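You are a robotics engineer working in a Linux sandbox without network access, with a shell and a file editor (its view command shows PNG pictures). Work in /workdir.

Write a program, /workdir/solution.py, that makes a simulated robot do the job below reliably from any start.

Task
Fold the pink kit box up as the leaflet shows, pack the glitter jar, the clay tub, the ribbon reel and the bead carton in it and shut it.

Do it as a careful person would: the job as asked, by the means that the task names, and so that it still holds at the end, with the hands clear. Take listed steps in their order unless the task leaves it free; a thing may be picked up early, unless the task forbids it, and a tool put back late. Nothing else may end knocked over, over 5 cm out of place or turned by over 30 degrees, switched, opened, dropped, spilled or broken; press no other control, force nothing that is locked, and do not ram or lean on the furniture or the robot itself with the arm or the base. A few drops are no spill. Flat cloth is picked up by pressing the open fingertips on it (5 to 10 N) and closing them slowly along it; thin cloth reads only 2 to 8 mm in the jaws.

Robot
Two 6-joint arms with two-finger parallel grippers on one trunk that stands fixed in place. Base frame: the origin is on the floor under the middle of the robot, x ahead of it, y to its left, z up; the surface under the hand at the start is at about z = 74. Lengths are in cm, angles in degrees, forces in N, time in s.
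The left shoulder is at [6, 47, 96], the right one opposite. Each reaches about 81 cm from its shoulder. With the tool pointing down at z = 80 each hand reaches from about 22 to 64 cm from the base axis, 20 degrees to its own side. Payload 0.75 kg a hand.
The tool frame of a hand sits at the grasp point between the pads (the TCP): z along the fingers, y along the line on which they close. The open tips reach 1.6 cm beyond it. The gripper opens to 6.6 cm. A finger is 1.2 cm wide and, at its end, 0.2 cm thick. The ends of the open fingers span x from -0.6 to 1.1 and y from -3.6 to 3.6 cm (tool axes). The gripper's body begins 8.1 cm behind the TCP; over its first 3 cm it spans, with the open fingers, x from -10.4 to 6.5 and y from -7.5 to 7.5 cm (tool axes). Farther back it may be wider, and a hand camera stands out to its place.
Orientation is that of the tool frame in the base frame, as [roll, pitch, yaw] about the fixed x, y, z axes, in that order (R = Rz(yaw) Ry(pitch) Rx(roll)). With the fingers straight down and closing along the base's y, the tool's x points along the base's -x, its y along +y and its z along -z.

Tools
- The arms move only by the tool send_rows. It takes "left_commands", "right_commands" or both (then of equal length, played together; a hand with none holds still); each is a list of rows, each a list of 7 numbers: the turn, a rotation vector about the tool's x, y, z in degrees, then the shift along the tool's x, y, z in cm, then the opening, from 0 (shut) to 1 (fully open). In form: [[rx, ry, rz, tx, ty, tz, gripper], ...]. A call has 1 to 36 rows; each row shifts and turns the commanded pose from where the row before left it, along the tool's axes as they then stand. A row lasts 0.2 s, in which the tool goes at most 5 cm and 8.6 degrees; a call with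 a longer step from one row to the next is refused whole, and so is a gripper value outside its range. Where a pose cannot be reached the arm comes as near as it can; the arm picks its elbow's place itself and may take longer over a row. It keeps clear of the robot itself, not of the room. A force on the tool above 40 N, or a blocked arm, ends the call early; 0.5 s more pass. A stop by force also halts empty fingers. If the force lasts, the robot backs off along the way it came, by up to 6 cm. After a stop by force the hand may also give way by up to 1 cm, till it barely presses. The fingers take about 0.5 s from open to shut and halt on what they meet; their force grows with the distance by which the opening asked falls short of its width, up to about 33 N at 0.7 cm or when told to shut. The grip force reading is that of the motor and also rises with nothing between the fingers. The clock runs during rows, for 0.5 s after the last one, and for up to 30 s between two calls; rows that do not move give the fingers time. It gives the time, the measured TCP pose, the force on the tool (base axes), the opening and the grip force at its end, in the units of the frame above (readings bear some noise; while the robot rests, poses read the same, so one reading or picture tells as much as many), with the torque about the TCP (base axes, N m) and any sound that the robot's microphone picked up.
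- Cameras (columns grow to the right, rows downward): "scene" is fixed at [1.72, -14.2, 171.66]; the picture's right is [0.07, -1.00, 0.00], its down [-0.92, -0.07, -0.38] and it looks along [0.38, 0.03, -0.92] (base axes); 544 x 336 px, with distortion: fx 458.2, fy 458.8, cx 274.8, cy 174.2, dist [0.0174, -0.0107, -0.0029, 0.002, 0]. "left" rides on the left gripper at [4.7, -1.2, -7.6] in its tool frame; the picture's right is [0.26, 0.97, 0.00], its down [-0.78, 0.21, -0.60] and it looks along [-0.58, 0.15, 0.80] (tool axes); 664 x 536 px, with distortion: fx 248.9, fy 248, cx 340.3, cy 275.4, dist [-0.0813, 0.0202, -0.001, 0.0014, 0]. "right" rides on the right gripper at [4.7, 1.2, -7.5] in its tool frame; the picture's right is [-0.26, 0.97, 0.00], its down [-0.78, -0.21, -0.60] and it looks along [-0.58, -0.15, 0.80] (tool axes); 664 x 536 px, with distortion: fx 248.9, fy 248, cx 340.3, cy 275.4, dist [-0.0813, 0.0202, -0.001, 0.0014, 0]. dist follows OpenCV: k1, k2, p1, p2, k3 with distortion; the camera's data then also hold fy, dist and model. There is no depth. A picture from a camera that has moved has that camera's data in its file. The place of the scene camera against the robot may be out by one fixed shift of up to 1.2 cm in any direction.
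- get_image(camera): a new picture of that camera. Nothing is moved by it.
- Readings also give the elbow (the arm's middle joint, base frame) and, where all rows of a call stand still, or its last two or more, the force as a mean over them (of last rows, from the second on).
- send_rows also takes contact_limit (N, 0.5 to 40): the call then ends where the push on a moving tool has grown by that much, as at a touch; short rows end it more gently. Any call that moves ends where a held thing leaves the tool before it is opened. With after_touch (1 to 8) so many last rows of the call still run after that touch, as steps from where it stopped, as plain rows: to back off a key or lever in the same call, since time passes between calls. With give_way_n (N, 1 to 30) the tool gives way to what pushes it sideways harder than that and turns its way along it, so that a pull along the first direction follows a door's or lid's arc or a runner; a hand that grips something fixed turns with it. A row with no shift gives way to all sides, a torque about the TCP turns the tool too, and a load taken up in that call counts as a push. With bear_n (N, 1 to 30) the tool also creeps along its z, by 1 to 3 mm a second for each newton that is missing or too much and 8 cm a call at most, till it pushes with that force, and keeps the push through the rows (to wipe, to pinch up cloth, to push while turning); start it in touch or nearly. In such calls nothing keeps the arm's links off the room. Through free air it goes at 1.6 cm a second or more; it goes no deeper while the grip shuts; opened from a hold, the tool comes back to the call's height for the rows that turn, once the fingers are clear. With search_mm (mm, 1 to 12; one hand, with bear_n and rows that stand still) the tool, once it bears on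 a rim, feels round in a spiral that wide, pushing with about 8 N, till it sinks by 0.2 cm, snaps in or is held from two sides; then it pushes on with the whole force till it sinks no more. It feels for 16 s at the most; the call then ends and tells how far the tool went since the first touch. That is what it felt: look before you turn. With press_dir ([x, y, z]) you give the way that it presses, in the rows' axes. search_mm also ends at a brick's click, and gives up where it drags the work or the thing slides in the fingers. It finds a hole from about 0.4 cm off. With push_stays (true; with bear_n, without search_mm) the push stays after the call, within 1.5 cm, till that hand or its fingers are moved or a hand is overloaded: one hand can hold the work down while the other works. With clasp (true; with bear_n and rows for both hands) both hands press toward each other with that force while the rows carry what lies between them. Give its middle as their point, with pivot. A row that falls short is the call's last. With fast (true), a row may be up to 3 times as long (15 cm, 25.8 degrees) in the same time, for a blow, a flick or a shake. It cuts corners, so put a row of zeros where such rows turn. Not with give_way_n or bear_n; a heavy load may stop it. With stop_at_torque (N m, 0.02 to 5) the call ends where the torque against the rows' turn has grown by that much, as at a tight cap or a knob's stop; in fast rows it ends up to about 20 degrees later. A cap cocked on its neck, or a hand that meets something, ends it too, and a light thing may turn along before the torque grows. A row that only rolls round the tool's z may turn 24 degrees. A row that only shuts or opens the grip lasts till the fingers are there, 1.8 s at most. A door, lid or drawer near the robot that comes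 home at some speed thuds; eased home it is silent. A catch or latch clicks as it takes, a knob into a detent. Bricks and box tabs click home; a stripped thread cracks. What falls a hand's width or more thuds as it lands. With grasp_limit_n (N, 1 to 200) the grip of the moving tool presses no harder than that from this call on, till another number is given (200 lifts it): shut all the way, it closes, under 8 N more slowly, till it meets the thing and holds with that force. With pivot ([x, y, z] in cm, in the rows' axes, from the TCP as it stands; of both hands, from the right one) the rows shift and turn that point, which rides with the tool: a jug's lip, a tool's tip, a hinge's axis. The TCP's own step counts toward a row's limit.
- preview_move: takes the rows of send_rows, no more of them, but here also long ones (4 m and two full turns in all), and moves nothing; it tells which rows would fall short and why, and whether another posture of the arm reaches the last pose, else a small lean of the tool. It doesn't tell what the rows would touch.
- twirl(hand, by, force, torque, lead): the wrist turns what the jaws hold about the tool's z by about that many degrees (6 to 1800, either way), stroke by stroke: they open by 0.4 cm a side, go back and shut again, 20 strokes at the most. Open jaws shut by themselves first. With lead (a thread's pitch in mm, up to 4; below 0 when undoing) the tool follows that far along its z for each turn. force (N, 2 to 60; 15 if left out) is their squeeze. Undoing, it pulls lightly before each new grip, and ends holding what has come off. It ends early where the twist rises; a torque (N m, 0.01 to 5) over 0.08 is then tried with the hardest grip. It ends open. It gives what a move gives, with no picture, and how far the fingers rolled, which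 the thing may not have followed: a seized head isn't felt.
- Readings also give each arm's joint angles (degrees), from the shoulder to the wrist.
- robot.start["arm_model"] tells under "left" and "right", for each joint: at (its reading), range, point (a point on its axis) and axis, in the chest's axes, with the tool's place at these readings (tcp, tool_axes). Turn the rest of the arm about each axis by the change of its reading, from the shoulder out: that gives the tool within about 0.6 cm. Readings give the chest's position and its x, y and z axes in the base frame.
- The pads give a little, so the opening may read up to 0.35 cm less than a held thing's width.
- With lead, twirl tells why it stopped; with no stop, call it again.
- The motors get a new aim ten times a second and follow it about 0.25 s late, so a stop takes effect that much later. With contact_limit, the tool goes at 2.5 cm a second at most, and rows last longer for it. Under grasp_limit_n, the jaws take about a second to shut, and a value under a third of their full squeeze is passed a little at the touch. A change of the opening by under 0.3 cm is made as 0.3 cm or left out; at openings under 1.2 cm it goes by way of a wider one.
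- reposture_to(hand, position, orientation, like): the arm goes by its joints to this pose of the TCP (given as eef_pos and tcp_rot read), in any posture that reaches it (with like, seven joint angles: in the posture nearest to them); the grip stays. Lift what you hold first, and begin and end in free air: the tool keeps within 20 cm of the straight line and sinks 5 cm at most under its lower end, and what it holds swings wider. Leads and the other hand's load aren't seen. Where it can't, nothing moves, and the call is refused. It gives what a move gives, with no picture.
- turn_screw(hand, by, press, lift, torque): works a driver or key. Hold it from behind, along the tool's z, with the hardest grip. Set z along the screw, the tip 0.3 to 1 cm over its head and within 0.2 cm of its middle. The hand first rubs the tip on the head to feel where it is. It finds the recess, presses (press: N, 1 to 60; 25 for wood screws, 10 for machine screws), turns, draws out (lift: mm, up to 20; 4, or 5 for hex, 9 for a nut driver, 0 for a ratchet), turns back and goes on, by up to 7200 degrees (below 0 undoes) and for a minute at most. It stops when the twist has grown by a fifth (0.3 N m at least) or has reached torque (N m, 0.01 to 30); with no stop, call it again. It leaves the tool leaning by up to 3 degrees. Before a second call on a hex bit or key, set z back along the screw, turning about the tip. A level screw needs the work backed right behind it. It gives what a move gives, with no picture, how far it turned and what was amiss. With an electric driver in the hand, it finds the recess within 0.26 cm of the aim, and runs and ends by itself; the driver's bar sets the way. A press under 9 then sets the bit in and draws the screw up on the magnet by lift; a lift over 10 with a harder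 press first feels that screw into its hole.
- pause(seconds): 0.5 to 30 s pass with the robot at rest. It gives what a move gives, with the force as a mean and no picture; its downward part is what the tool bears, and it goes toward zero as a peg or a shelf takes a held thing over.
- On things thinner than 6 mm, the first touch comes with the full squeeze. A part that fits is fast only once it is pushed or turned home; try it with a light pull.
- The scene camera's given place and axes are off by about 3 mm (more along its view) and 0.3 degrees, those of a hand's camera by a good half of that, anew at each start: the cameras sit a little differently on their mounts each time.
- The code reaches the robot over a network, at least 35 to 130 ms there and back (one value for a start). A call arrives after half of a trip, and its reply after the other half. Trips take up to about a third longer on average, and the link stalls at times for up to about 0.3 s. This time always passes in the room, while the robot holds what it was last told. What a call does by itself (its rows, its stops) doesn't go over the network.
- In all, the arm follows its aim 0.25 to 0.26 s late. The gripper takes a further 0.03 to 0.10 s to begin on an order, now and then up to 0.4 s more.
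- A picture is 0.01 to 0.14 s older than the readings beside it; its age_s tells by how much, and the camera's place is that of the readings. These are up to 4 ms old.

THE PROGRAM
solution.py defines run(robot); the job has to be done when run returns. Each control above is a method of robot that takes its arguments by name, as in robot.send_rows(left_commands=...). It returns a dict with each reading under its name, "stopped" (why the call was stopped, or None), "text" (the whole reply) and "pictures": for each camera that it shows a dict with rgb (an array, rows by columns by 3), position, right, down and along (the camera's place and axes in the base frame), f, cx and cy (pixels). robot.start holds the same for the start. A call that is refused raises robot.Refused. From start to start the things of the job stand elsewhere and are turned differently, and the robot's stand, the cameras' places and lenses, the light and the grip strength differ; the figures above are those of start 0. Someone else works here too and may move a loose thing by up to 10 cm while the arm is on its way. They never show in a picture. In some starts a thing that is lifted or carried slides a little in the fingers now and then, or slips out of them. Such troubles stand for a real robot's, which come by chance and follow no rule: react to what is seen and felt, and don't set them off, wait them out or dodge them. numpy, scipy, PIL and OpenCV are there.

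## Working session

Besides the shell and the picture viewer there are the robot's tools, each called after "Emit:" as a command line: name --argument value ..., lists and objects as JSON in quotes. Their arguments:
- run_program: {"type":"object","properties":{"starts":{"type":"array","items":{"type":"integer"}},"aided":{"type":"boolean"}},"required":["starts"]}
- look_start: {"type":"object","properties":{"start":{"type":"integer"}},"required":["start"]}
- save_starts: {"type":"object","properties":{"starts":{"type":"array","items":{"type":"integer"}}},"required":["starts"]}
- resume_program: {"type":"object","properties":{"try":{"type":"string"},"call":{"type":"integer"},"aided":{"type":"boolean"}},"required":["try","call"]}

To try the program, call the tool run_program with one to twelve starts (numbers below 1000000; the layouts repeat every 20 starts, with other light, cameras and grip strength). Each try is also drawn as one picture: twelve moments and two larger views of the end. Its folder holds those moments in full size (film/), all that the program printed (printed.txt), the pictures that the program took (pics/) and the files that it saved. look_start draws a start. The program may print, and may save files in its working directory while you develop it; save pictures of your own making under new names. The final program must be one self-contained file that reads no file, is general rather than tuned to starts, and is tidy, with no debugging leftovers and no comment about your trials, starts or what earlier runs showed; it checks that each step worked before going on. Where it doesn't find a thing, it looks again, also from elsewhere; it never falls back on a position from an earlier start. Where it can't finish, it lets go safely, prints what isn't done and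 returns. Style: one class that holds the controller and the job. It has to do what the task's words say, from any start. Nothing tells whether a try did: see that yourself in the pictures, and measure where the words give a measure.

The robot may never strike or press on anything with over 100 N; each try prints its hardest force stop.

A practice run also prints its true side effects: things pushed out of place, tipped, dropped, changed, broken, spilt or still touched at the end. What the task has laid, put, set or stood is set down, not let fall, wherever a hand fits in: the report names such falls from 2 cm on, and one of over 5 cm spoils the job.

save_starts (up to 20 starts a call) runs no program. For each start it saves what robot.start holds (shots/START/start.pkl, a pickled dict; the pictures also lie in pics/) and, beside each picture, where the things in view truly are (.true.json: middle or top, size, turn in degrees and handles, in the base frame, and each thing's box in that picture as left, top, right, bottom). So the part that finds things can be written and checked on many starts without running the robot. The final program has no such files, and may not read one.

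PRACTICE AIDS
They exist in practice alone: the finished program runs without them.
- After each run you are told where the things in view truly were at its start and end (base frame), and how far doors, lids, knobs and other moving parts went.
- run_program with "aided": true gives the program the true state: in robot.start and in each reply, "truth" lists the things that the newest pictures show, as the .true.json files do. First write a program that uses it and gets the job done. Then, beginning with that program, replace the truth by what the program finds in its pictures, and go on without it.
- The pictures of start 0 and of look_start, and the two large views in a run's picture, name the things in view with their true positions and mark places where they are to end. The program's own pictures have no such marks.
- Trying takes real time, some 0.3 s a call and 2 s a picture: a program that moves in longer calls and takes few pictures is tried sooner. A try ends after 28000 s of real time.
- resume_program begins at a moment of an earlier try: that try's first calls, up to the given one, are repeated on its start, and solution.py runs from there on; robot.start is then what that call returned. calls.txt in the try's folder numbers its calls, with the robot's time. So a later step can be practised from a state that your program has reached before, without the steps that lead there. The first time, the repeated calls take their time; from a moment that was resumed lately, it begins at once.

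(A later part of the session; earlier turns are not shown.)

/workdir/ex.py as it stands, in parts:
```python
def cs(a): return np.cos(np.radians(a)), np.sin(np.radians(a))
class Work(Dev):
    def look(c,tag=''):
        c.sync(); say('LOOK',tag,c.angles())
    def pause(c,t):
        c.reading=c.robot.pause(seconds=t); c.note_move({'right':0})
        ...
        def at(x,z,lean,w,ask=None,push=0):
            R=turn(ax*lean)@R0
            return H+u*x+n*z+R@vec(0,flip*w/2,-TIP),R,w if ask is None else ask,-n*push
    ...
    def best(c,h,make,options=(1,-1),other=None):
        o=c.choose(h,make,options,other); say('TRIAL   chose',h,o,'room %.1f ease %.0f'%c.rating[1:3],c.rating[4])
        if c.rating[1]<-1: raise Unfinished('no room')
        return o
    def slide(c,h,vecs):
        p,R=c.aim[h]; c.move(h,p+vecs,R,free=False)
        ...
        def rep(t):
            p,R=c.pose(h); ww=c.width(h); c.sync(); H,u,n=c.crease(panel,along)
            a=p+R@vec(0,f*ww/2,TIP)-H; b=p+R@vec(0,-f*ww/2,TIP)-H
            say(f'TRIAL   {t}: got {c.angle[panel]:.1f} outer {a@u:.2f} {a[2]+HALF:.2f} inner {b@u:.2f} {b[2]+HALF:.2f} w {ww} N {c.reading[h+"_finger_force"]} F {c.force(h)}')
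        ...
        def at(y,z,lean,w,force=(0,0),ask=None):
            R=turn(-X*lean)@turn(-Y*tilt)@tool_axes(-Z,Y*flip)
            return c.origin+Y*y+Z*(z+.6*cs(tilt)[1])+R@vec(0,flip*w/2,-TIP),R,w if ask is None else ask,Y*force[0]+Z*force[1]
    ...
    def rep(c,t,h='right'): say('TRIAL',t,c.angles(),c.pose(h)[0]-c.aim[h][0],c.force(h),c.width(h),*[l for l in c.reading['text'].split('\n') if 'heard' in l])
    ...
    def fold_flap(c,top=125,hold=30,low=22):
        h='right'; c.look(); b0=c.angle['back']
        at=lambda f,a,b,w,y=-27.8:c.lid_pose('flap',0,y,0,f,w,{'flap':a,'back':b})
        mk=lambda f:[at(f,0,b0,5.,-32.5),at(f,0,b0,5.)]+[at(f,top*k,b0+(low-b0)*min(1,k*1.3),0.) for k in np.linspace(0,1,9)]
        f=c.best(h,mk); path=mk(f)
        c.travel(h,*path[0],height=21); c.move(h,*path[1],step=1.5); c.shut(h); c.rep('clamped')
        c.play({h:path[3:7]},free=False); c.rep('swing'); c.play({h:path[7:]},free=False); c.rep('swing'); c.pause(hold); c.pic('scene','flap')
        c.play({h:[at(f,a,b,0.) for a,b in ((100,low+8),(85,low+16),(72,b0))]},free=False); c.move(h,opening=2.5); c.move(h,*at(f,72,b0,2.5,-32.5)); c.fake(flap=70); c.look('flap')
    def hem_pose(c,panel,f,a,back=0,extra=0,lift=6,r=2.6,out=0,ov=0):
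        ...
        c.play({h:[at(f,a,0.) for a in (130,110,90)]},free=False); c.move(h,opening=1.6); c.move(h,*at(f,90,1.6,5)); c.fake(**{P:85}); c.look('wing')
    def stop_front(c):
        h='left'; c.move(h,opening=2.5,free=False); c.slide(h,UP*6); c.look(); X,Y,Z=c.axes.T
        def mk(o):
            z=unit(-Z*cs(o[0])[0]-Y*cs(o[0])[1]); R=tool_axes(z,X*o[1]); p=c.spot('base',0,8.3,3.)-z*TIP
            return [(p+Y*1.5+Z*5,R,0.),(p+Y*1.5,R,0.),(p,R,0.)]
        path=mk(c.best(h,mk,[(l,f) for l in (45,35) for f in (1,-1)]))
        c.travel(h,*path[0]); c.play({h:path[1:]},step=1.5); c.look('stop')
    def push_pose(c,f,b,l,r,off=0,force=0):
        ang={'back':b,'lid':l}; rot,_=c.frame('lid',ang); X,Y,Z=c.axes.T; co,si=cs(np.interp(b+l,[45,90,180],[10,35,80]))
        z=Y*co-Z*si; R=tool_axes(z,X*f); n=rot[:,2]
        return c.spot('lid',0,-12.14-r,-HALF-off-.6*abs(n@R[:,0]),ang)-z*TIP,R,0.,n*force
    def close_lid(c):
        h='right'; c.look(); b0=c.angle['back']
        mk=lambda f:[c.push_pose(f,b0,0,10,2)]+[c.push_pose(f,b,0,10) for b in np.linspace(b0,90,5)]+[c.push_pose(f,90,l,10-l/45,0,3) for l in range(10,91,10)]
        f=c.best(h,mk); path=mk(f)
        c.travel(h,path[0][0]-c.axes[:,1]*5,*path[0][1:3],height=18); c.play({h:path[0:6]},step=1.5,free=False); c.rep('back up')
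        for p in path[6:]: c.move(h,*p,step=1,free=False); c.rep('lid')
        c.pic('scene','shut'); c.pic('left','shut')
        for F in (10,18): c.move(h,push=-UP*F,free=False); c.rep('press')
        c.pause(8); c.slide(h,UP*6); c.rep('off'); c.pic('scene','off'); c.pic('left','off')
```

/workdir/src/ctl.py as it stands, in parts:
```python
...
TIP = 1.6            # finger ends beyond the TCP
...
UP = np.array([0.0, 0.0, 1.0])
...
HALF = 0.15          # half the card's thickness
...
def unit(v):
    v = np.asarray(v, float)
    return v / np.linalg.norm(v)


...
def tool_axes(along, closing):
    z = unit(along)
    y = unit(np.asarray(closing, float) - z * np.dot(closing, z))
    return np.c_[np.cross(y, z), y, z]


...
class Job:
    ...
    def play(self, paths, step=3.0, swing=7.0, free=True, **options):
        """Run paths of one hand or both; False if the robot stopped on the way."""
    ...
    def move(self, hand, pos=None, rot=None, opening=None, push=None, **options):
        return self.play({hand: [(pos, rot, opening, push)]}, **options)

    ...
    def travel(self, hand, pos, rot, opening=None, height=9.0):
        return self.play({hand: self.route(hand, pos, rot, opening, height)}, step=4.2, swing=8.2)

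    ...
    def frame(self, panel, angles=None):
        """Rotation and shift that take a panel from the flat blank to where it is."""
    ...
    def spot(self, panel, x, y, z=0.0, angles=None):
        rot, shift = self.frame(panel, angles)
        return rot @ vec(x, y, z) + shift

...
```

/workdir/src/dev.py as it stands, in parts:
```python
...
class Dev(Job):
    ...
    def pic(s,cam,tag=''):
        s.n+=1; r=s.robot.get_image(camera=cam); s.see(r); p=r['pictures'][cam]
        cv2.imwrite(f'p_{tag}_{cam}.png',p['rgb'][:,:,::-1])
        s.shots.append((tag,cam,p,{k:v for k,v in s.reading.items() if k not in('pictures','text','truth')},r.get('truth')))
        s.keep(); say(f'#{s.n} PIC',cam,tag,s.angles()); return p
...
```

```bash
cd /workdir; python3 - <<'E'
s=open('ex.py').read()
i=s.index('    def stop_front'); j=s.index('    def push_pose')
s=s[:i]+'''    def stop_front(c):
        h='left'; c.move(h,opening=2.5,free=False); c.slide(h,UP*6); c.look(); X,Y,Z=c.axes.T
        def mk(o):
            co,si=cs(o[0]); z=unit(-Z*co-Y*si); R=tool_axes(z,X*o[1]); p=c.spot('base',0,7.6,4.65)-.6*(Y*co-Z*si)-z*TIP
            return [(p+Z*4,R,0.),(p+Z*.5,R,0.),(p,R,0.,-Z*14)]
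        path=mk(c.best(h,mk,[(l,f) for l in (30,35) for f in (1,-1)]))
        c.travel(h,*path[0]); c.move(h,*path[1],step=1.5); c.move(h,*path[2],step=.3,free=False); c.rep('stop','left')
'''+s[j:]
s=s.replace("""for p in path[6:]: c.move(h,*p,step=1,free=False); c.rep('lid')""","""for p in path[6:]:
            c.move(h,*p,step=1,free=False); c.rep('lid')
            if p is path[11]: c.pic('left','mid'); c.slide('left',UP*1+c.axes[:,1]*1); c.slide('left',UP*2+c.axes[:,1]*4)""")
open('ex.py','w').write(s)
E
cat > e.py <<'E'
FROM=('036',292)
def exp(c):
    c.stop_front(); c.close_lid()
E
./mk; python3 dry2.py | grep 'chose\|ok\|Unf\|TRIAL \['
```

```text
TRIAL   chose left (30, -1) room 4.6 ease 12 goods
TRIAL   chose right -1 room -0.4 ease 5 hand
dry ok
```

Emit:
resume_program --try "036_start4" --call 292 --aided true

```text
start 4: the program ran to its end; ended at 618 s after 27 calls; force stops 0; side effects: kit box lid is still touched; picture: runs/037_start4/film.png
truly, at the start (base frame, cm): pink kit box middle [35.5, -13.9, 74.1], turned -180.0 degrees; glitter jar middle [39.1, 19.3, 76.5], turned -94.0 degrees; pink kit box inside top [35.5, -14.1, 74.3], turned -180.0 degrees; clay tub middle [38.5, 11.3, 76.4], turned -94.0 degrees; ribbon reel middle [29.1, 20.0, 75.9], turned -94.0 degrees; bead carton middle [28.5, 12.1, 76.0], turned -94.0 degrees; kit goods board middle [33.8, 15.7, 74.4], turned -94.0 degrees; pink kit box right side middle [24.6, -14.0, 74.1], turned to 0.0 degrees (shut 90.0, open 0.0); pink kit box right front ear middle [24.5, -3.8, 74.1], turned to -0.0 degrees (shut 90.0, open 0.0); pink kit box front wall middle [35.4, -4.0, 74.1], turned to -0.0 degrees (shut 90.0, open 0.0); pink kit box inner wall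 middle [35.4, 1.2, 74.1], turned to 0.0 degrees (shut 90.0, open 0.0); pink kit box wall top middle [35.4, -1.4, 74.1], turned to -0.0 degrees (shut 90.0, open 0.0); pink kit box right back ear middle [24.6, -23.8, 74.1], turned to 0.0 degrees (shut 90.0, open 0.0); pink kit box back wall middle [35.5, -23.8, 74.1], turned to -0.0 degrees (shut 90.0, open 0.0); pink kit box left side middle [46.4, -13.8, 74.1], turned to 0.0 degrees (shut 90.0, open 0.0); pink kit box left front ear middle [46.3, -3.6, 74.1], turned to -0.0 degrees (shut 90.0, open 0.0)
truly, at the end (base frame, cm): pink kit box middle [34.7, -5.9, 74.2], turned -179.0 degrees; pink kit box inside top [34.7, -6.1, 74.3], turned -179.0 degrees; clay tub middle [38.5, 11.3, 76.4], turned -94.0 degrees; ribbon reel middle [29.1, 20.0, 75.9], turned -94.0 degrees; bead carton middle [28.5, 12.1, 76.0], turned -94.0 degrees; pink kit box lid middle [34.7, -8.2, 82.6], turned to 64.2 degrees (shut 90.0, open 0.0); pink kit box lid flap middle [34.6, -1.5, 84.9], turned to 97.3 degrees (shut 90.0, open 0.0); pink kit box wall top middle [34.6, 1.5, 78.7], turned to 79.0 degrees (shut 90.0, open 0.0); pink kit box left lid wing middle [43.0, -6.9, 81.3], turned to 87.0 degrees (shut 90.0, open 0.0); pink kit box front wall middle [34.6, 1.8, 76.4], turned to 89.5 degrees (shut 90.0, open 0.0); pink kit box inner wall middle [34.6, 1.1, 76.6], turned to 99.9 degrees (shut 90.0, open 0.0); pink kit box right lid wing middle [26.5, -7.2, 81.3], turned to 89.7 degrees (shut 90.0, open 0.0); pink kit box left side middle [43.4, -5.8, 76.4], turned to 89.4 degrees (shut 90.0, open 0.0); pink kit box back wall middle [34.8, -13.9, 76.4], turned to 82.1 degrees (shut 90.0, open 0.0); kit goods board middle [33.8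, 15.7, 74.4], turned -94.0 degrees; pink kit box right side middle [26.0, -6.0, 76.4], turned to 89.4 degrees (shut 90.0, open 0.0)
truly, parts that move: pink kit box right side turns from 90 (shut) to 0 (open) degrees: 0 at the start, 0 to 89.4 on the way, 89.4 at the end; pink kit box right front ear turns from 90 (shut) to 0 (open) degrees: -0 at the start, -0 to 90.1 on the way, 89.6 at the end; pink kit box front wall turns from 90 (shut) to 0 (open) degrees: -0 at the start, -0 to 90.6 on the way, 89.5 at the end; pink kit box inner wall turns from 90 (shut) to 0 (open) degrees: 0 at the start, 0 to 101.2 on the way, 99.9 at the end; pink kit box wall top turns from 90 (shut) to 0 (open) degrees: -0 at the start, -0 to 79.6 on the way, 79 at the end; pink kit box right back ear turns from 90 (shut) to 0 (open) degrees: 0 at the start, 0 to 0 on the way, 0 at the end; pink kit box back wall turns from 90 (shut) to 0 (open) degrees: -0 at the start, -0 to 90.6 on the way, 82.1 at the end; pink kit box left side turns from 90 (shut) to 0 (open) degrees: 0 at the start, 0 to 89.4 on the way, 89.4 at the end
```

```bash
cd /workdir; HIDE='[RL][F]E|[RL]S|FW|IW|WT' ./lf 037
```

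```text
294 LOOK RBE=89? BW=40? FL=98 RW=90? LW=87 LBE=90? [35.0 -5.9] 1.0
294 chose left (30 -1) room 4.6 ease 12 goods
297 stop RBE=89? BW=40? FL=98 RW=90? LW=87 LBE=90? [35.0 -5.9] 1.0 [0.12 0.28 0.12] [-3.3 3.3 15.3] 0.0
297 LOOK RBE=89? BW=40? FL=98 RW=90? LW=87 LBE=90? [35.0 -5.9] 1.0
297 chose right -1 room -0.4 ease 4 hand
299 back up RBE=89? BW=40? FL=98 RW=90 LID=5 LW=87 LBE=90? [35.1 -5.9] 1.0 [0.41 -0.33 0.08] [-0.3 -0.4 -3. ] 0.0
300 lid RBE=89? BW=40? FL=98 RW=90 LID=10 LW=87 LBE=90? [35.1 -5.9] 1.0 [0.05 0.4 0.43] [-2.2 -2.7 0.3] 0.0
301 lid RBE=89? BW=40? FL=98 RW=90 LID=18 LW=87 LBE=90? [35.1 -5.9] 1.0 [0.2 0.26 0.5 ] [-3.6 -3.8 1. ] 0.0
302 lid RBE=89? BW=40? FL=98 RW=90 LID=28 LW=87 LBE=90? [35.1 -5.9] 1.0 [0.27 0.2 0.56] [-2.9 -3.1 2.7] 0.0
303 lid RBE=89? BW=91 FL=98 RW=90 LID=38 LW=87 LBE=90? [35.1 -5.9] 1.0 [0.25 0.4 0.58] [-3.2 -3.8 2.3] 0.0
304 lid RBE=89? BW=91 FL=98 RW=90 LID=48 LW=87 LBE=90? [35.1 -5.9] 1.0 [0.23 0.44 0.56] [-3.9 -3.3 1.6] 0.0
305 lid RBE=89? BW=90 FL=98 RW=90 LID=57 LW=87 LBE=90? [35.1 -5.9] 1.0 [0.2 0.21 0.44] [-3.8 -3.8 1.7] 0.0
309 lid RBE=89? BW=90 FL=98 RW=90 LID=67 LW=87 LBE=90? [35.1 -5.9] 1.0 [0.3 0.05 0.41] [-3. -3.5 1.6] 0.0
310 lid RBE=89? BW=90 FL=98 RW=90 LID=77 LW=87 LBE=90? [35.1 -5.9] 1.0 [0.31 0.07 0.31] [-4.1 -2.7 2.3] 0.0
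311 lid RBE=89? BW=90 FL=98 RW=90 LID=87 LW=87 LBE=90? [35.1 -6.0] 1.0 [0.45 -0.02 0.41] [-3.2 -3.6 2.6] 0.0
314 press RBE=89? BW=90 FL=98 RW=90 LID=92 LW=88 LBE=90? [34.8 -6.4] 1.0 [0.19 -0.4 -0.32] [1.2 0.8 6.4] 0.0
315 press RBE=89? BW=90 FL=97 RW=90 LID=92 LW=88 LBE=90? [34.8 -6.4] 1.0 [0.2 -0.41 -0.32] [-0.8 -0.7 9.2] 0.0
317 off RBE=89? BW=82 FL=97 RW=90 LID=64 LW=87 LBE=90? [34.7 -5.9] 1.0 [0.42 0.06 -0.23] [1.1 -0.1 -3.3] 0.0
```

```bash
cd /workdir; grep '^#31[0-7]' runs/037*/log.txt | cut -c1-260 | grep -v PIC; ./sh 037 3 0.6 >/dev/null
```

```text
#310 t=605.5 r at [35.31 -5.83 82.12] err [0.31 0.07 0.31] [-0.1 -0.9  0.4] F [-4.1, -2.7, 2.3] w 0.0 7.2 
#311 t=606.5 r at [35.45 -5.84 80.88] err [ 0.45 -0.02  0.41] [-0.2 -0.9 -0.1] F [-3.2, -3.6, 2.6] w 0.0 6.5 
#314 t=607.6 r at [35.19 -6.23 80.15] err [ 0.19 -0.4  -0.32] [-0.9 -0.5  0.8] F [1.2, 0.8, 6.4] w 0.0 6.9 
#315 t=608.3 r at [35.19 -6.24 80.14] err [ 0.2  -0.41 -0.32] [-1.1 -0.7  0.5] F [-0.8, -0.7, 9.2] w 0.0 6.5 
#316 t=616.9 r at [35.2  -6.23 80.15] err [ 0.21 -0.4  -0.32] [-1.2 -0.7  0.3] F [-1.9, -1.5, 8.0] w 0.0 6.6 
#317 t=617.9 r at [35.42 -5.77 86.24] err [ 0.42  0.06 -0.23] [-0.5 -0.8 -0.3] F [1.1, -0.1, -3.3] w 0.0 7.3 
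```

View /workdir/v/a.png

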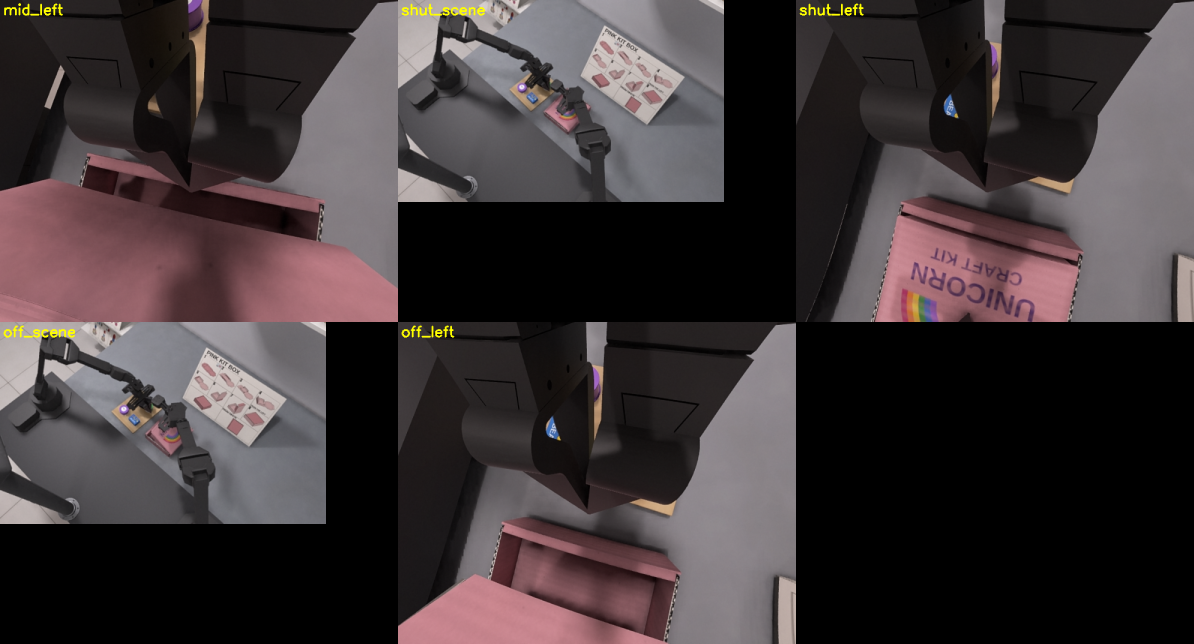

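```bash
cd /workdir; python3 - <<'E'
s=open('ex.py').read()
i=s.index('    def push_pose')
s=s[:i]+'''    def push_pose(c,f,b,l,off=0,force=0):
        ang={'back':b,'lid':l}; rot,_=c.frame('lid',ang); X,Y,Z=c.axes.T; t=b+l
        r=np.interp(t,[90,125,156],[10,8.5,5.6]); tip=c.spot('lid',0,-12.14-r,-HALF-off-.1,ang); co,si=cs(np.interp(t,[45,90,156],[12,25,55]))
        z=Y*co-Z*si; e=Y*si+Z*co; w=np.interp(t,[90,130],[0,6.4])
        if t>150:
            e=tip-c.spot('base',0,-7.85,3.2); w=np.linalg.norm(e); e=e/w; z=np.cross(e,X)
        return tip-e*w/2-z*TIP,tool_axes(z,e*f),w,rot[:,2]*force
    def tuck_pose(c,f,l,a,r=2.3,off=0,lean=58):
        X,Y,Z=c.axes.T; co,si=cs(lean); z=-Z*co-Y*si
        return c.spot('flap',0,-26.4-r,-HALF-off-.1,{'back':90,'lid':l,'flap':a})-z*TIP,tool_axes(z,Z*f),0.
    def close_lid(c):
        h='right'; c.look(); b0=c.angle['back']; a0=c.angle['flap']
        mk=lambda f:[c.push_pose(f,b0,0,2)]+[c.push_pose(f,b,0) for b in np.linspace(b0,90,5)]+[c.push_pose(f,90,l,0,2) for l in range(11,67,11)]
        f=c.best(h,mk); path=mk(f)
        c.travel(h,path[0][0]-c.axes[:,1]*5,*path[0][1:3],height=18); c.play({h:path[0:6]},step=1.5,free=False); c.rep('back up')
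        for k in (6,8,10): c.play({h:path[k:k+2]},step=1,free=False); c.rep('lid')
        L='left'; c.slide(L,UP*.8+c.axes[:,1]*1); c.slide(L,UP*1+c.axes[:,1]*3); c.look()
        mk=lambda g:[c.tuck_pose(g,66,a0,off=1.5)]+[c.tuck_pose(g,66,a) for a in (a0,80,95,112)]+[c.tuck_pose(g,l,a) for l,a in ((71,112),(75,110),(79,106))]
        g=c.best(L,mk); path=mk(g)
        c.travel(L,*path[0],height=5); c.pic('left','before')
        for p in path[1:]: c.move(L,*p,step=.7,free=False); c.rep('tuck',L)
        c.move(h,*c.push_pose(f,90,80,0,5),free=False); c.rep('pushed'); c.pic('left','tucked')
        c.slide(L,c.axes[:,1]*2+UP*.3); c.rep('left off'); c.slide(L,UP*6)
        co,si=cs(25); z=-UP*co-c.axes[:,1]*si; R=tool_axes(z,c.axes[:,1]*g); at=lambda up:c.spot('base',0,5,4.7+up)-z*TIP
        c.move(L,at(5),R); c.move(L,at(0),push=-UP*8,step=1,free=False); c.rep('pressed',L); c.pause(8)
        c.slide(L,UP*6+c.axes[:,1]*3); c.rep('left off'); c.slide(h,UP*3-c.axes[:,1]*3); c.slide(h,UP*6); c.rep('off'); c.pause(20); c.pic('scene','off'); c.pic('left','off'); c.look()
'''
s=s.replace("for a,b in ((100,low+8),(85,low+16),(72,b0))]},free=False); c.move(h,opening=2.5); c.move(h,*at(f,72,b0,2.5,-32.5))","for a,b in ((top*.85,low+8),(top*.7,low+16),(top*.57,b0))]},free=False); c.move(h,opening=2.5); c.move(h,*at(f,top*.57,b0,2.5,-32.5))")
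open('ex.py','w').write(s)
E
cat > e.py <<'E'
FROM=('036',272)
def exp(c):
    c.fold_flap(105,5); c.stop_front(); c.close_lid()
E
./mk; python3 dry2.py | grep 'chose\|ok\|Unf\|TRIAL \['
```

```text
TRIAL   chose right 1 room 5.0 ease 19 
TRIAL   chose left (30, -1) room 4.6 ease 12 goods
TRIAL   chose right 1 room 3.1 ease 12 table
TRIAL   chose left 1 room -0.6 ease 15 goods
dry ok
```

Emit:
resume_program --try "036_start4" --call 272 --aided true

```text
start 4: the program crashed; ended at 590 s after 35 calls; force stops 0; side effects: kit box lid is still touched; picture: runs/038_start4/film.png
truly, at the start (base frame, cm): pink kit box middle [35.5, -13.9, 74.1], turned -180.0 degrees; glitter jar middle [39.1, 19.3, 76.5], turned -94.0 degrees; pink kit box inside top [35.5, -14.1, 74.3], turned -180.0 degrees; clay tub middle [38.5, 11.3, 76.4], turned -94.0 degrees; ribbon reel middle [29.1, 20.0, 75.9], turned -94.0 degrees; bead carton middle [28.5, 12.1, 76.0], turned -94.0 degrees; kit goods board middle [33.8, 15.7, 74.4], turned -94.0 degrees; pink kit box right side middle [24.6, -14.0, 74.1], turned to 0.0 degrees (shut 90.0, open 0.0); pink kit box right front ear middle [24.5, -3.8, 74.1], turned to -0.0 degrees (shut 90.0, open 0.0); pink kit box front wall middle [35.4, -4.0, 74.1], turned to -0.0 degrees (shut 90.0, open 0.0); pink kit box inner wall middle [35.4, 1.2, 74.1], turned to 0.0 degrees (shut 90.0, open 0.0); pink kit box wall top middle [35.4, -1.4, 74.1], turned to -0.0 degrees (shut 90.0, open 0.0); pink kit box right back ear middle [24.6, -23.8, 74.1], turned to 0.0 degrees (shut 90.0, open 0.0); pink kit box back wall middle [35.5, -23.8, 74.1], turned to -0.0 degrees (shut 90.0, open 0.0); pink kit box left side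 middle [46.4, -13.8, 74.1], turned to 0.0 degrees (shut 90.0, open 0.0); pink kit box left front ear middle [46.3, -3.6, 74.1], turned to -0.0 degrees (shut 90.0, open 0.0)
truly, at the end (base frame, cm): pink kit box middle [35.1, -5.9, 74.1], turned -178.0 degrees; glitter jar middle [39.1, 19.3, 76.5], turned -94.0 degrees; clay tub middle [38.5, 11.3, 76.4], turned -94.0 degrees; ribbon reel middle [29.1, 20.0, 75.9], turned -94.0 degrees; bead carton middle [28.5, 12.1, 76.0], turned -94.0 degrees; pink kit box lid middle [35.1, -6.3, 79.1], turned to 86.0 degrees (shut 90.0, open 0.0); pink kit box back wall middle [35.4, -13.5, 76.4], turned to 90.6 degrees (shut 90.0, open 0.0); pink kit box lid flap middle [34.9, 2.4, 78.6], turned to 32.3 degrees (shut 90.0, open 0.0); pink kit box front wall middle [34.9, 1.8, 76.4], turned to 89.5 degrees (shut 90.0, open 0.0); pink kit box left lid wing middle [43.4, -5.7, 77.4], turned to 87.3 degrees (shut 90.0, open 0.0); pink kit box right lid wing middle [26.9, -6.2, 77.4], turned to 89.7 degrees (shut 90.0, open 0.0); pink kit box left side middle [43.8, -5.6, 76.4], turned to 88.9 degrees (shut 90.0, open 0.0); pink kit box right side middle [26.4, -6.1, 76.4], turned to 88.9 degrees (shut 90.0, open 0.0); kit goods board middle [33.8, 15.7, 74.4], turned -94.0 degrees; leaflet middle [65.4, -17.8, 87.3], turned -89.0 degrees
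truly, parts that move: pink kit box right side turns from 90 (shut) to 0 (open) degrees: 0 at the start, 0 to 88.9 on the way, 88.9 at the end; pink kit box right front ear turns from 90 (shut) to 0 (open) degrees: -0 at the start, -0 to 90 on the way, 89.6 at the end; pink kit box front wall turns from 90 (shut) to 0 (open) degrees: -0 at the start, -0 to 90.5 on the way, 89.5 at the end; pink kit box inner wall turns from 90 (shut) to 0 (open) degrees: 0 at the start, 0 to 101.2 on the way, 100.1 at the end; pink kit box wall top turns from 90 (shut) to 0 (open) degrees: -0 at the start, -0 to 79.5 on the way, 78.8 at the end; pink kit box right back ear turns from 90 (shut) to 0 (open) degrees: 0 at the start, 0 to 94.3 on the way, 90.5 at the end; pink kit box back wall turns from 90 (shut) to 0 (open) degrees: -0 at the start, -0 to 90.8 on the way, 90.6 at the end; pink kit box left side turns from 90 (shut) to 0 (open) degrees: 0 at the start, 0 to 88.9 on the way, 88.9 at the end
Traceback (most recent call last):
  File "solution.py", line 418, in run
    try: exp(c)
         ~~~^^^
  File "solution.py", line 713, in exp
    c.fold_flap(105,5); c.stop_front(); c.close_lid()
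                                        ~~~~~~~~~~~^^
  File "solution.py", line 709, in close_lid
    c.move(L,at(5),R); c.move(L,at(0),push=-UP*8,step=1,free=False); c.rep('pressed',L); c.pause(8)
    ~~~~~~^^^^^^^^^^^
  File "solution.py", line 308, in move
    return self.play({hand: [(pos, rot, opening, push)]}, **options)
           ~~~~~~~~~^^^^^^^^^^^^^^^^^^^^^^^^^^^^^^^^^^^^^^^^^^^^^^^^
  File "solution.py", line 277, in play
    plans = {h: self.rows_for(h, self.interpolate(h, stops, step, swing)) for h, stops in paths.items()}
                ~~~~~~~~~~~~~^^^^^^^^^^^^^^^^^^^^^^^^^^^^^^^^^^^^^^^^^^^^
  File "solution.py", line 256, in rows_for
    raise Unfinished(f"the {hand} hand cannot reach {np.round(pos, 1)} {np.round(motor)}")
<run_path>.Unfinished: the left hand cannot reach [34.8  2.6 85.9] [ 52.  26. 114. 120.  18. 180.]
```

```bash
cd /workdir; HIDE='[RL][FB]E|[RL]S|FW|IW|WT' ./lf 038
```

```text
0 LOOK BW=42? RW=90? LW=87? [34.9 -5.9] 1.0
0 chose right 1 room 5.0 ease 19 
275 clamped BW=42? RW=90 LW=87? [34.9 -5.9] 1.0 [0.04 0.11 -0.13] [3.2 2.2 -0.5] 0.17
276 swing BW=42? FL=50 RW=90 LW=87? [35.0 -5.9] 1.0 [0.12 0.23 0.18] [-3.6 0.1 0.5] 0.2
277 swing BW=42? FL=102 RW=90 LW=87 [35.0 -5.9] 2.0 [0.28 0.05 0.33] [-5.4 -5.8 1.8] 0.17
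282 LOOK flap BW=40? FL=58 RW=90 LW=87? [35.0 -5.9] 2.0
284 LOOK BW=40? FL=58 RW=90 LW=87? [35.0 -5.9] 2.0
284 chose left (30 -1) room 4.6 ease 11 goods
287 stop BW=40? FL=58 RW=90? LW=87? [35.0 -5.9] 2.0 [0.11 0.39 0.08] [-1.7 3.1 18. ] 0.0
287 LOOK BW=40? FL=58 RW=90? LW=87? [35.0 -5.9] 2.0
287 chose right 1 room 2.4 ease 12 table
289 back up BW=40? FL=58 RW=90 LID=5 LW=87 [35.0 -5.9] 2.0 [0.06 0.19 -0.18] [-0.6 -0.4 -2.7] 0.0
290 lid BW=91 FL=58 RW=90 LID=21 LW=87 [35.0 -5.9] 2.0 [-0. 0.28 0.48] [-2.9 -3.2 2.1] 3.47
291 lid BW=91 FL=58? RW=90 LID=42 LW=87 [35.0 -5.9] 2.0 [0.15 0.46 0.52] [-3.6 -2.8 2.9] 6.44
292 lid BW=91 FL=58 RW=90? LID=60 LW=87? [35.0 -5.9] 2.0 [0.19 1.17 2.03] [-10.2 -9. 25.9] 6.24
294 LOOK BW=90 FL=48 RW=90? LID=84 LW=87? [35.1 -5.9] 2.0
294 chose left 1 room -0.6 ease 14 goods
297 tuck BW=91 FL=48 RW=90? LID=84 LW=87 [35.1 -5.9] 2.0 [0.42 -0.15 0.27] [-2.4 3.6 2.8] 0.0
298 tuck BW=91 FL=48 RW=90? LID=84 LW=87 [35.1 -5.9] 2.0 [0.25 -0.14 0.33] [-2.7 2.8 1.6] 0.0
299 tuck BW=91 FL=48 RW=90? LID=84 LW=87 [35.1 -5.9] 2.0 [0.37 -0.12 0.25] [-2.4 3.7 2.5] 0.0
300 tuck BW=91 FL=48 RW=90? LID=84 LW=87 [35.1 -5.9] 2.0 [0.16 -0.06 0.3 ] [-1.9 3. 2.1] 0.0
301 tuck BW=91 FL=48 RW=90? LID=84 LW=87 [35.1 -5.9] 2.0 [-0.06 -0.04 0.21] [0.9 0.1 2.5] 0.0
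302 tuck BW=91 FL=42 RW=90? LID=85 LW=87 [35.1 -5.9] 2.0 [0.04 -0.09 0.37] [0.7 0. 2.1] 0.0
303 tuck BW=90 FL=25 RW=90? LID=87 LW=87 [35.1 -5.9] 2.0 [0.08 -0.31 0.91] [-0.3 0.5 8.1] 0.0
304 pushed BW=90 FL=23 RW=90? LID=87 LW=87 [35.1 -5.9] 2.0 [0.11 1.43 1.65] [-3.4 -0.4 18.2] 6.27
306 left off BW=91 FL=31 RW=90? LID=86 LW=87 [35.1 -5.9] 2.0 [0.09 1.46 1.65] [-3.5 -1. 21.1] 6.27
```

```bash
cd /workdir; python3 - <<'E'
s=open('ex.py').read()
i=s.index('    def push_pose'); j=s.index('    def tuck_pose')
s=s[:i]+'''    def push_pose(c,f,b,l,off=0,force=0):
        ang={'back':b,'lid':l}; rot,_=c.frame('lid',ang); X,Y,Z=c.axes.T; t=b+l
        r=np.interp(t,[110,134,156],[10,5.2,5.5]); tip=c.spot('lid',0,-12.14-r,-HALF-off-.1,ang); co,si=cs(np.interp(t,[45,90,110,134],[12,20,32,54]))
        z=Y*co-Z*si; e=Y*si+Z*co; w=np.interp(t,[110,134],[0,6.5])
        if t>140:
            e=tip-c.spot('base',0,np.interp(t,[145,156],[-8.3,-7.9]),3.4); w=min(6.6,np.linalg.norm(e)); e=unit(e); z=np.cross(e,X)
        return tip-e*w/2-z*TIP,tool_axes(z,e*f),w,rot[:,2]*force
'''+s[j:]
i=s.index("        for k in (6,8,10)"); j=s.index("        for p in path[1:]: c.move(L")
s=s[:i]+'''        for k in (6,8): c.play({h:path[k:k+2]},step=1,free=False); c.rep('lid')
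        L='left'; c.slide(L,UP*.8+c.axes[:,1]*1); c.slide(L,UP*1+c.axes[:,1]*3); c.look(); rest=path[10:]
        mk=lambda g:[c.tuck_pose(g,66,a0,off=2.5)]+[c.tuck_pose(g,66,a) for a in (a0,80,95,112)]+[c.tuck_pose(g,l,a) for l,a in ((71,112),(75,110),(79,106))]
        g=c.best(L,mk); path=mk(g)
        c.travel(L,path[0][0]+c.axes[:,1]*2,*path[0][1:],height=5)
        for p in rest: c.move(h,*p,step=1,free=False); c.rep('lid')
        c.move(L,*path[0]); c.pic('left','before')
'''+s[j:]
s=s.replace("co,si=cs(25); z=-UP*co-c.axes[:,1]*si; R=tool_axes(z,c.axes[:,1]*g)","co,si=cs(45); z=-UP*co-c.axes[:,1]*si; R=tool_axes(z,UP*g)")
open('ex.py','w').write(s)
E
cat > e.py <<'E'
FROM=('038',287)
def exp(c):
    c.close_lid()
E
./mk; python3 dry2.py | grep 'chose\|ok\|Unf\|TRIAL \['
```

```text
TRIAL   chose right 1 room 2.4 ease 12 table
TRIAL   chose left 1 room -0.6 ease 14 goodsTraceback (most recent call last):
  File "/workdir/dry2.py", line 28, in <module>
    try: G['run'](R()); print('dry ok')
         ~~~~~~~~^^^^^
  File "/workdir/solution.py", line 418, in run
    try: exp(c)
         ~~~^^^
  File "/workdir/solution.py", line 715, in exp
    c.close_lid()
    ~~~~~~~~~~~^^
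  File "/workdir/solution.py", line 711, in close_lid
    c.move(L,at(5),R); c.move(L,at(0),push=-UP*8,step=1,free=False); c.rep('pressed',L); c.pause(8)
    ~~~~~~^^^^^^^^^^^
  File "/workdir/solution.py", line 308, in move
    return self.play({hand: [(pos, rot, opening, push)]}, **options)
           ~~~~~~~~~^^^^^^^^^^^^^^^^^^^^^^^^^^^^^^^^^^^^^^^^^^^^^^^^
  File "/workdir/solution.py", line 277, in play
    plans = {h: self.rows_for(h, self.interpolate(h, stops, step, swing)) for h, stops in paths.items()}
                ~~~~~~~~~~~~~^^^^^^^^^^^^^^^^^^^^^^^^^^^^^^^^^^^^^^^^^^^^
  File "/workdir/solution.py", line 256, in rows_for
    raise Unfinished(f"the {hand} hand cannot reach {np.round(pos, 1)} {np.round(motor)}")
Unfinished: the left hand cannot reach [34.8  0.2 85. ] [ 49.  32.  99.  67.  29. 175.]
```

Emit:
resume_program --try "038_start4" --call 287 --aided true

```text
start 4: the program crashed; ended at 593 s after 22 calls; force stops 0; side effects: kit box lid is still touched; kit box flap is still touched; picture: runs/039_start4/film.png
truly, at the start (base frame, cm): pink kit box middle [35.5, -13.9, 74.1], turned -180.0 degrees; glitter jar middle [39.1, 19.3, 76.5], turned -94.0 degrees; pink kit box inside top [35.5, -14.1, 74.3], turned -180.0 degrees; clay tub middle [38.5, 11.3, 76.4], turned -94.0 degrees; ribbon reel middle [29.1, 20.0, 75.9], turned -94.0 degrees; bead carton middle [28.5, 12.1, 76.0], turned -94.0 degrees; kit goods board middle [33.8, 15.7, 74.4], turned -94.0 degrees; pink kit box right side middle [24.6, -14.0, 74.1], turned to 0.0 degrees (shut 90.0, open 0.0); pink kit box right front ear middle [24.5, -3.8, 74.1], turned to -0.0 degrees (shut 90.0, open 0.0); pink kit box front wall middle [35.4, -4.0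, 74.1], turned to -0.0 degrees (shut 90.0, open 0.0); pink kit box inner wall middle [35.4, 1.2, 74.1], turned to 0.0 degrees (shut 90.0, open 0.0); pink kit box wall top middle [35.4, -1.4, 74.1], turned to -0.0 degrees (shut 90.0, open 0.0); pink kit box right back ear middle [24.6, -23.8, 74.1], turned to 0.0 degrees (shut 90.0, open 0.0); pink kit box back wall middle [35.5, -23.8, 74.1], turned to -0.0 degrees (shut 90.0, open 0.0); pink kit box left side middle [46.4, -13.8, 74.1], turned to 0.0 degrees (shut 90.0, open 0.0); pink kit box left front ear middle [46.3, -3.6, 74.1], turned to -0.0 degrees (shut 90.0, open 0.0)
truly, at the end (base frame, cm): pink kit box middle [35.1, -3.1, 74.1], turned -178.0 degrees; clay tub middle [38.5, 11.3, 76.4], turned -94.0 degrees; ribbon reel middle [29.1, 20.0, 75.9], turned -94.0 degrees; bead carton middle [28.5, 12.1, 76.0], turned -94.0 degrees; pink kit box lid flap middle [34.8, 3.0, 86.5], turned to -13.8 degrees (shut 90.0, open 0.0); pink kit box back wall middle [35.4, -10.9, 76.4], turned to 86.2 degrees (shut 90.0, open 0.0); pink kit box lid middle [35.1, -4.7, 82.0], turned to 66.1 degrees (shut 90.0, open 0.0); pink kit box wall top middle [34.7, 4.2, 78.7], turned to 78.9 degrees (shut 90.0, open 0.0); pink kit box right back ear middle [29.2, -10.7, 76.4], turned to 89.2 degrees (shut 90.0, open 0.0); pink kit box left back ear middle [41.5, -10.2, 76.4], turned to 89.2 degrees (shut 90.0, open 0.0); pink kit box inner wall middle [34.8, 3.9, 76.6], turned to 100.0 degrees (shut 90.0, open 0.0); pink kit box front wall middle [34.7, 4.6, 76.4], turned to 89.5 degrees (shut 90.0, open 0.0); pink kit box right lid wing middle [26.9, -4.0, 80.6], turned to 89.7 degrees (shut 90.0, open 0.0); pink kit box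 left lid wing middle [43.4, -3.3, 80.6], turned to 86.6 degrees (shut 90.0, open 0.0); pink kit box right side middle [26.4, -3.5, 76.4], turned to 88.8 degrees (shut 90.0, open 0.0); pink kit box left side middle [43.7, -2.7, 76.4], turned to 88.7 degrees (shut 90.0, open 0.0)
truly, parts that move: pink kit box right side turns from 90 (shut) to 0 (open) degrees: 0 at the start, 0 to 88.8 on the way, 88.8 at the end; pink kit box right front ear turns from 90 (shut) to 0 (open) degrees: -0 at the start, -0 to -0 on the way, -0 at the end; pink kit box front wall turns from 90 (shut) to 0 (open) degrees: -0 at the start, -0 to 90.4 on the way, 89.5 at the end; pink kit box inner wall turns from 90 (shut) to 0 (open) degrees: 0 at the start, 0 to 101 on the way, 100 at the end; pink kit box wall top turns from 90 (shut) to 0 (open) degrees: -0 at the start, -0 to 79.5 on the way, 78.9 at the end; pink kit box right back ear turns from 90 (shut) to 0 (open) degrees: 0 at the start, 0 to 90.1 on the way, 89.2 at the end; pink kit box back wall turns from 90 (shut) to 0 (open) degrees: -0 at the start, -0 to 90.6 on the way, 86.2 at the end; pink kit box left side turns from 90 (shut) to 0 (open) degrees: 0 at the start, 0 to 88.8 on the way, 88.7 at the end
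Traceback (most recent call last):
  File "solution.py", line 418, in run
    try: exp(c)
         ~~~^^^
  File "solution.py", line 715, in exp
    c.close_lid()
    ~~~~~~~~~~~^^
  File "solution.py", line 711, in close_lid
    c.move(L,at(5),R); c.move(L,at(0),push=-UP*8,step=1,free=False); c.rep('pressed',L); c.pause(8)
    ~~~~~~^^^^^^^^^^^
  File "solution.py", line 308, in move
    return self.play({hand: [(pos, rot, opening, push)]}, **options)
           ~~~~~~~~~^^^^^^^^^^^^^^^^^^^^^^^^^^^^^^^^^^^^^^^^^^^^^^^^
  File "solution.py", line 277, in play
    plans = {h: self.rows_for(h, self.interpolate(h, stops, step, swing)) for h, stops in paths.items()}
                ~~~~~~~~~~~~~^^^^^^^^^^^^^^^^^^^^^^^^^^^^^^^^^^^^^^^^^^^^
  File "solution.py", line 256, in rows_for
    raise Unfinished(f"the {hand} hand cannot reach {np.round(pos, 1)} {np.round(motor)}")
<run_path>.Unfinished: the left hand cannot reach [34.8  0.2 85. ] [ 49.  32.  99.  67.  29. 175.]
```

```bash
cd /workdir; HIDE='[RL][FB]E|[RL]S|FW|IW|WT' ./lf 039
```

```text
0 LOOK BW=40? FL=58 RW=90 LW=87 [35.0 -5.9] 2.0
0 chose right 1 room 2.4 ease 12 table
289 back up BW=86 FL=58 RW=90 LID=5 LW=87 [35.0 -5.9] 2.0 [0.01 0.22 -0.16] [0.2 -0.3 -3.7] 0.0
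290 lid BW=91 FL=58 RW=90 LID=22 LW=87 [35.0 -5.9] 2.0 [-0.17 0.24 -0.08] [0.4 -1.6 -2.9] 0.59
291 lid BW=91 FL=58 RW=90 LID=42 LW=87 [35.0 -5.9] 2.0 [0.19 0.52 0.54] [-3.1 -3.5 3.9] 6.5
293 LOOK BW=91 FL=58 RW=90 LID=42 LW=87 [35.0 -5.9] 2.0
293 chose left 1 room -0.6 ease 14 goods
295 lid BW=91 FL=58 RW=90 LID=47 LW=87 [34.9 -5.2] 1.0 [-0.18 0.15 0.35] [0.5 -1.1 3.8] 6.5
296 lid BW=91 FL=58 RW=90 LID=53 LW=87 [35.2 -4.4] 2.0 [0.2 0.4 0.51] [-2.8 -4.1 3. ] 6.5
299 tuck BW=91 FL=58 RW=90 LID=53 LW=87 [35.2 -4.4] 2.0 [0.17 -0.09 0. ] [-2.8 3.3 1.8] 0.0
300 tuck BW=91 FL=58 RW=90 LID=53 LW=87 [35.3 -4.4] 2.0 [0.07 -0.02 0.08] [-2.4 2.4 2.7] 0.0
301 tuck BW=90 FL=58 RW=90 LID=53 LW=87 [35.3 -4.4] 2.0 [0.1 -0. -0. ] [-2.5 3.7 3. ] 0.0
302 tuck BW=90 FL=68 RW=90 LID=52 LW=87 [35.3 -4.4] 2.0 [0.23 0.3 -0.35] [-4.2 7.5 1.1] 0.0
303 tuck BW=90 FL=59 RW=90 LID=53 LW=87 [35.3 -4.4] 2.0 [-0.02 -0.16 -0.02] [-0.5 -0.8 1.5] 0.0
304 tuck BW=90 FL=59 RW=90 LID=53 LW=87 [35.3 -4.4] 2.0 [-0.06 0.07 -0.01] [1.5 -0.9 2.1] 0.0
305 tuck BW=90 FL=59 RW=90 LID=53 LW=87 [35.3 -4.3] 2.0 [-0.11 -0.05 0.02] [1. -1.2 1.3] 0.0
306 pushed BW=91 FL=59 RW=90 LID=61 LW=87 [35.5 -4.2] 2.0 [0.48 0.22 1.04] [-6. -9.1 14.7] 6.19
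308 left off BW=85 FL=48 RW=90 LID=70 LW=87 [35.0 -3.1] 3.0 [0.09 0.61 0.68] [-1.8 -0.5 5.7] 5.99
```

```bash
cd /workdir; python3 - <<'E'
s=open('ex.py').read()
i=s.index('    def push_pose'); j=s.index('    def tuck_pose')
s=s[:i]+'''    def push_pose(c,f,b,l,off=0,force=0,drop=False):
        ang={'back':b,'lid':l}; rot,_=c.frame('lid',ang); X,Y,Z=c.axes.T; t=b+l
        r=np.interp(t,[110,148,156],[10,6.5,5.1]); tip=c.spot('lid',0,-12.14-r,-HALF-off-.1,ang); co,si=cs(np.interp(t,[45,90,110,156],[12,20,32,74]))
        z=Y*co-Z*si; e=Y*si+Z*co; w=np.interp(t,[110,148],[0,6.5])
        if drop:
            e=tip-c.spot('base',0,-8.1,3.3); w=min(6.6,np.linalg.norm(e)); e=unit(e); z=np.cross(e,X)
        return tip-e*w/2-z*TIP,tool_axes(z,e*f),w,-UP*force
'''+s[j:]
s=s.replace("[c.push_pose(f,90,l,0,2) for l in range(11,67,11)]","[c.push_pose(f,90,l,0,3) for l in (14,28,43,58,66)]+[c.push_pose(f,90,66,0,3,True)]")
s=s.replace("c.push_pose(f,90,80,0,5)","c.push_pose(f,90,80,0,5,True)").replace("for l in (30,35) for f in (1,-1)","for l in (40,) for f in (1,-1)")
s=s.replace("co,si=cs(45); z=-UP*co-c.axes[:,1]*si; R=tool_axes(z,UP*g)","co,si=cs(58); z=-UP*co-c.axes[:,1]*si; R=tool_axes(z,UP*g)")
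open('ex.py','w').write(s)
E
cat > e.py <<'E'
FROM=('038',282)
def exp(c):
    c.stop_front(); c.close_lid()
E
./mk; python3 dry2.py 2>&1| grep 'chose\|ok\|Unf\|TRIAL \['
```

```text
TRIAL   chose left (40, -1) room 2.0 ease 9 goods
TRIAL   chose right 1 room 2.9 ease 12 table
TRIAL   chose left 1 room -0.6 ease 14 goods
dry ok
```

Emit:
resume_program --try "038_start4" --call 282 --aided true

```text
start 4: the program ran to its end; ended at 627 s after 36 calls; force stops 0; side effects: kit box lid is still touched; picture: runs/040_start4/film.png
truly, at the start (base frame, cm): pink kit box middle [35.5, -13.9, 74.1], turned -180.0 degrees; glitter jar middle [39.1, 19.3, 76.5], turned -94.0 degrees; pink kit box inside top [35.5, -14.1, 74.3], turned -180.0 degrees; clay tub middle [38.5, 11.3, 76.4], turned -94.0 degrees; ribbon reel middle [29.1, 20.0, 75.9], turned -94.0 degrees; bead carton middle [28.5, 12.1, 76.0], turned -94.0 degrees; kit goods board middle [33.8, 15.7, 74.4], turned -94.0 degrees; pink kit box right side middle [24.6, -14.0, 74.1], turned to 0.0 degrees (shut 90.0, open 0.0); pink kit box right front ear middle [24.5, -3.8, 74.1], turned to -0.0 degrees (shut 90.0, open 0.0); pink kit box front wall middle [35.4, -4.0, 74.1], turned to -0.0 degrees (shut 90.0, open 0.0); pink kit box inner wall middle [35.4, 1.2, 74.1], turned to 0.0 degrees (shut 90.0, open 0.0); pink kit box wall top middle [35.4, -1.4, 74.1], turned to -0.0 degrees (shut 90.0, open 0.0); pink kit box right back ear middle [24.6, -23.8, 74.1], turned to 0.0 degrees (shut 90.0, open 0.0); pink kit box back wall middle [35.5, -23.8, 74.1], turned to -0.0 degrees (shut 90.0, open 0.0); pink kit box left side middle [46.4, -13.8, 74.1], turned to 0.0 degrees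 (shut 90.0, open 0.0); pink kit box left front ear middle [46.3, -3.6, 74.1], turned to -0.0 degrees (shut 90.0, open 0.0)
truly, at the end (base frame, cm): pink kit box middle [35.3, -4.4, 74.1], turned -179.0 degrees; pink kit box inside top [35.3, -4.6, 74.3], turned -179.0 degrees; clay tub middle [38.5, 11.3, 76.4], turned -94.0 degrees; ribbon reel middle [29.1, 20.0, 75.9], turned -94.0 degrees; bead carton middle [28.5, 12.1, 76.0], turned -94.0 degrees; pink kit box lid middle [35.5, -12.6, 84.8], turned to 48.1 degrees (shut 90.0, open 0.0); pink kit box lid flap middle [35.5, -10.3, 93.5], turned to -5.9 degrees (shut 90.0, open 0.0); pink kit box wall top middle [35.2, 3.0, 78.7], turned to 86.0 degrees (shut 90.0, open 0.0); pink kit box inner wall middle [35.2, 2.6, 76.5], turned to 93.1 degrees (shut 90.0, open 0.0); pink kit box front wall middle [35.2, 3.3, 76.4], turned to 89.4 degrees (shut 90.0, open 0.0); pink kit box left lid wing middle [43.8, -10.7, 84.7], turned to 86.8 degrees (shut 90.0, open 0.0); pink kit box right lid wing middle [27.3, -11.0, 84.7], turned to 89.7 degrees (shut 90.0, open 0.0); pink kit box back wall middle [35.5, -13.3, 76.1], turned to 57.5 degrees (shut 90.0, open 0.0); pink kit box right side middle [26.7, -4.6, 76.4], turned to 89.1 degrees (shut 90.0, open 0.0); pink kit box left back ear middle [41.6, -11.6, 76.4], turned to 88.9 degrees (shut 90.0, open 0.0); pink kit box right back ear middle [29.3, -11.9, 76.4], turned to 88.8 degrees (shut 90.0, open 0.0)
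truly, parts that move: pink kit box right side turns from 90 (shut) to 0 (open) degrees: 0 at the start, 0 to 89.1 on the way, 89.1 at the end; pink kit box right front ear turns from 90 (shut) to 0 (open) degrees: -0 at the start, -0 to -0 on the way, -0 at the end; pink kit box front wall turns from 90 (shut) to 0 (open) degrees: -0 at the start, -0 to 90.7 on the way, 89.4 at the end; pink kit box inner wall turns from 90 (shut) to 0 (open) degrees: 0 at the start, 0 to 101 on the way, 93.1 at the end; pink kit box wall top turns from 90 (shut) to 0 (open) degrees: -0 at the start, -0 to 86 on the way, 86 at the end; pink kit box right back ear turns from 90 (shut) to 0 (open) degrees: 0 at the start, 0 to 90.3 on the way, 88.8 at the end; pink kit box back wall turns from 90 (shut) to 0 (open) degrees: -0 at the start, -0 to 90.6 on the way, 57.5 at the end; pink kit box left side turns from 90 (shut) to 0 (open) degrees: 0 at the start, 0 to 89.1 on the way, 89 at the end
```

```bash
cd /workdir; HIDE='[RL][FB]E|[RL]S|FW|IW|WT|[RL]W' ./lf 040
```

```text
284 LOOK BW=40? FL=58 [35.0 -5.9] 2.0
284 chose left (40 -1) room 2.0 ease 9 goods
287 stop BW=40? FL=58 [35.0 -5.9] 2.0 [0.04 0.34 0.07] [-1.3 2.7 16. ] 0.0
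287 LOOK BW=40? FL=58 [35.0 -5.9] 2.0
287 chose right 1 room 2.4 ease 12 table
289 back up BW=86 FL=58 LID=5 [35.0 -5.9] 2.0 [0.18 0.09 0.1 ] [-0.1 -1.2 -2.8] 0.0
290 lid BW=91 FL=58 LID=24 [35.0 -5.9] 2.0 [0.32 -0.56 -0.13] [-3. -3.2 1.4] 1.37
291 lid BW=90 FL=58 LID=53 [35.0 -5.9] 2.0 [0.38 -0. 0.5 ] [-3.3 -2.8 2.6] 6.5
293 LOOK BW=91 FL=58 LID=53 [35.0 -5.9] 2.0
293 chose left 1 room -0.6 ease 14 goods
295 lid BW=90 FL=58 LID=60 [35.1 -5.9] 2.0 [0.47 0.11 0.48] [-3.7 -2.9 3.6] 6.5
296 lid BW=90 FL=58 LID=61 [34.9 -5.7] 2.0 [0.2 -0.26 0.19] [0.7 -0.7 3.7] 6.22
299 tuck BW=90 FL=76 LID=62 [35.0 -5.7] 1.0 [0.22 0.13 0.03] [-2.5 4.9 3.6] 0.0
300 tuck BW=90 FL=86 LID=63 [35.0 -5.8] 1.0 [0.33 0.14 0.11] [-2.9 4.6 3. ] 0.0
301 tuck BW=90 FL=93 LID=64 [35.1 -6.0] 1.0 [0.48 0.12 0.14] [-2.9 5.5 3.2] 0.0
302 tuck BW=90 FL=89 LID=68 [35.1 -6.8] 1.0 [0.34 0.11 0.01] [-3.1 5.6 3.7] 0.0
303 tuck BW=90 FL=86 LID=68 [35.1 -6.8] 1.0 [0.06 0.15 -0.2 ] [0.5 1.6 3. ] 0.0
304 tuck BW=90 FL=59 LID=68 [35.1 -6.8] 1.0 [-0.07 0.03 -0.17] [1. 0.8 1.7] 0.0
305 tuck BW=90 FL=59 LID=68 [35.1 -6.8] 1.0 [0.01 -0.08 0.38] [0.9 -0.6 4. ] 0.0
306 pushed BW=91 FL=58 LID=70 [35.7 -6.5] 2.0 [0.86 -0.57 0.78] [-6.3 -8.9 12.7] 5.88
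308 left off BW=91 FL=53 LID=75 [35.3 -6.3] 1.0 [0.45 -0.32 0.4 ] [-2.3 -1.3 3.6] 5.94
311 pressed BW=88 FL=-19 LID=77 [35.7 -6.6] 0.0 [-0.44 -0.4 0.23] [-5.7 10.4 17. ] 0.0
313 left off BW=89 FL=-31 LID=76 [35.5 -6.3] 1.0 [0.51 -0.12 0.46] [-0.6 -1.8 6.3] 5.94
315 off BW=58 FL=-6 LID=48 [35.3 -4.4] 1.0 [0.38 0.01 0.38] [-0.3 0.4 -2.3] 5.91
318 LOOK BW=58 FL=-6 LID=48 [35.3 -4.4] 1.0
```

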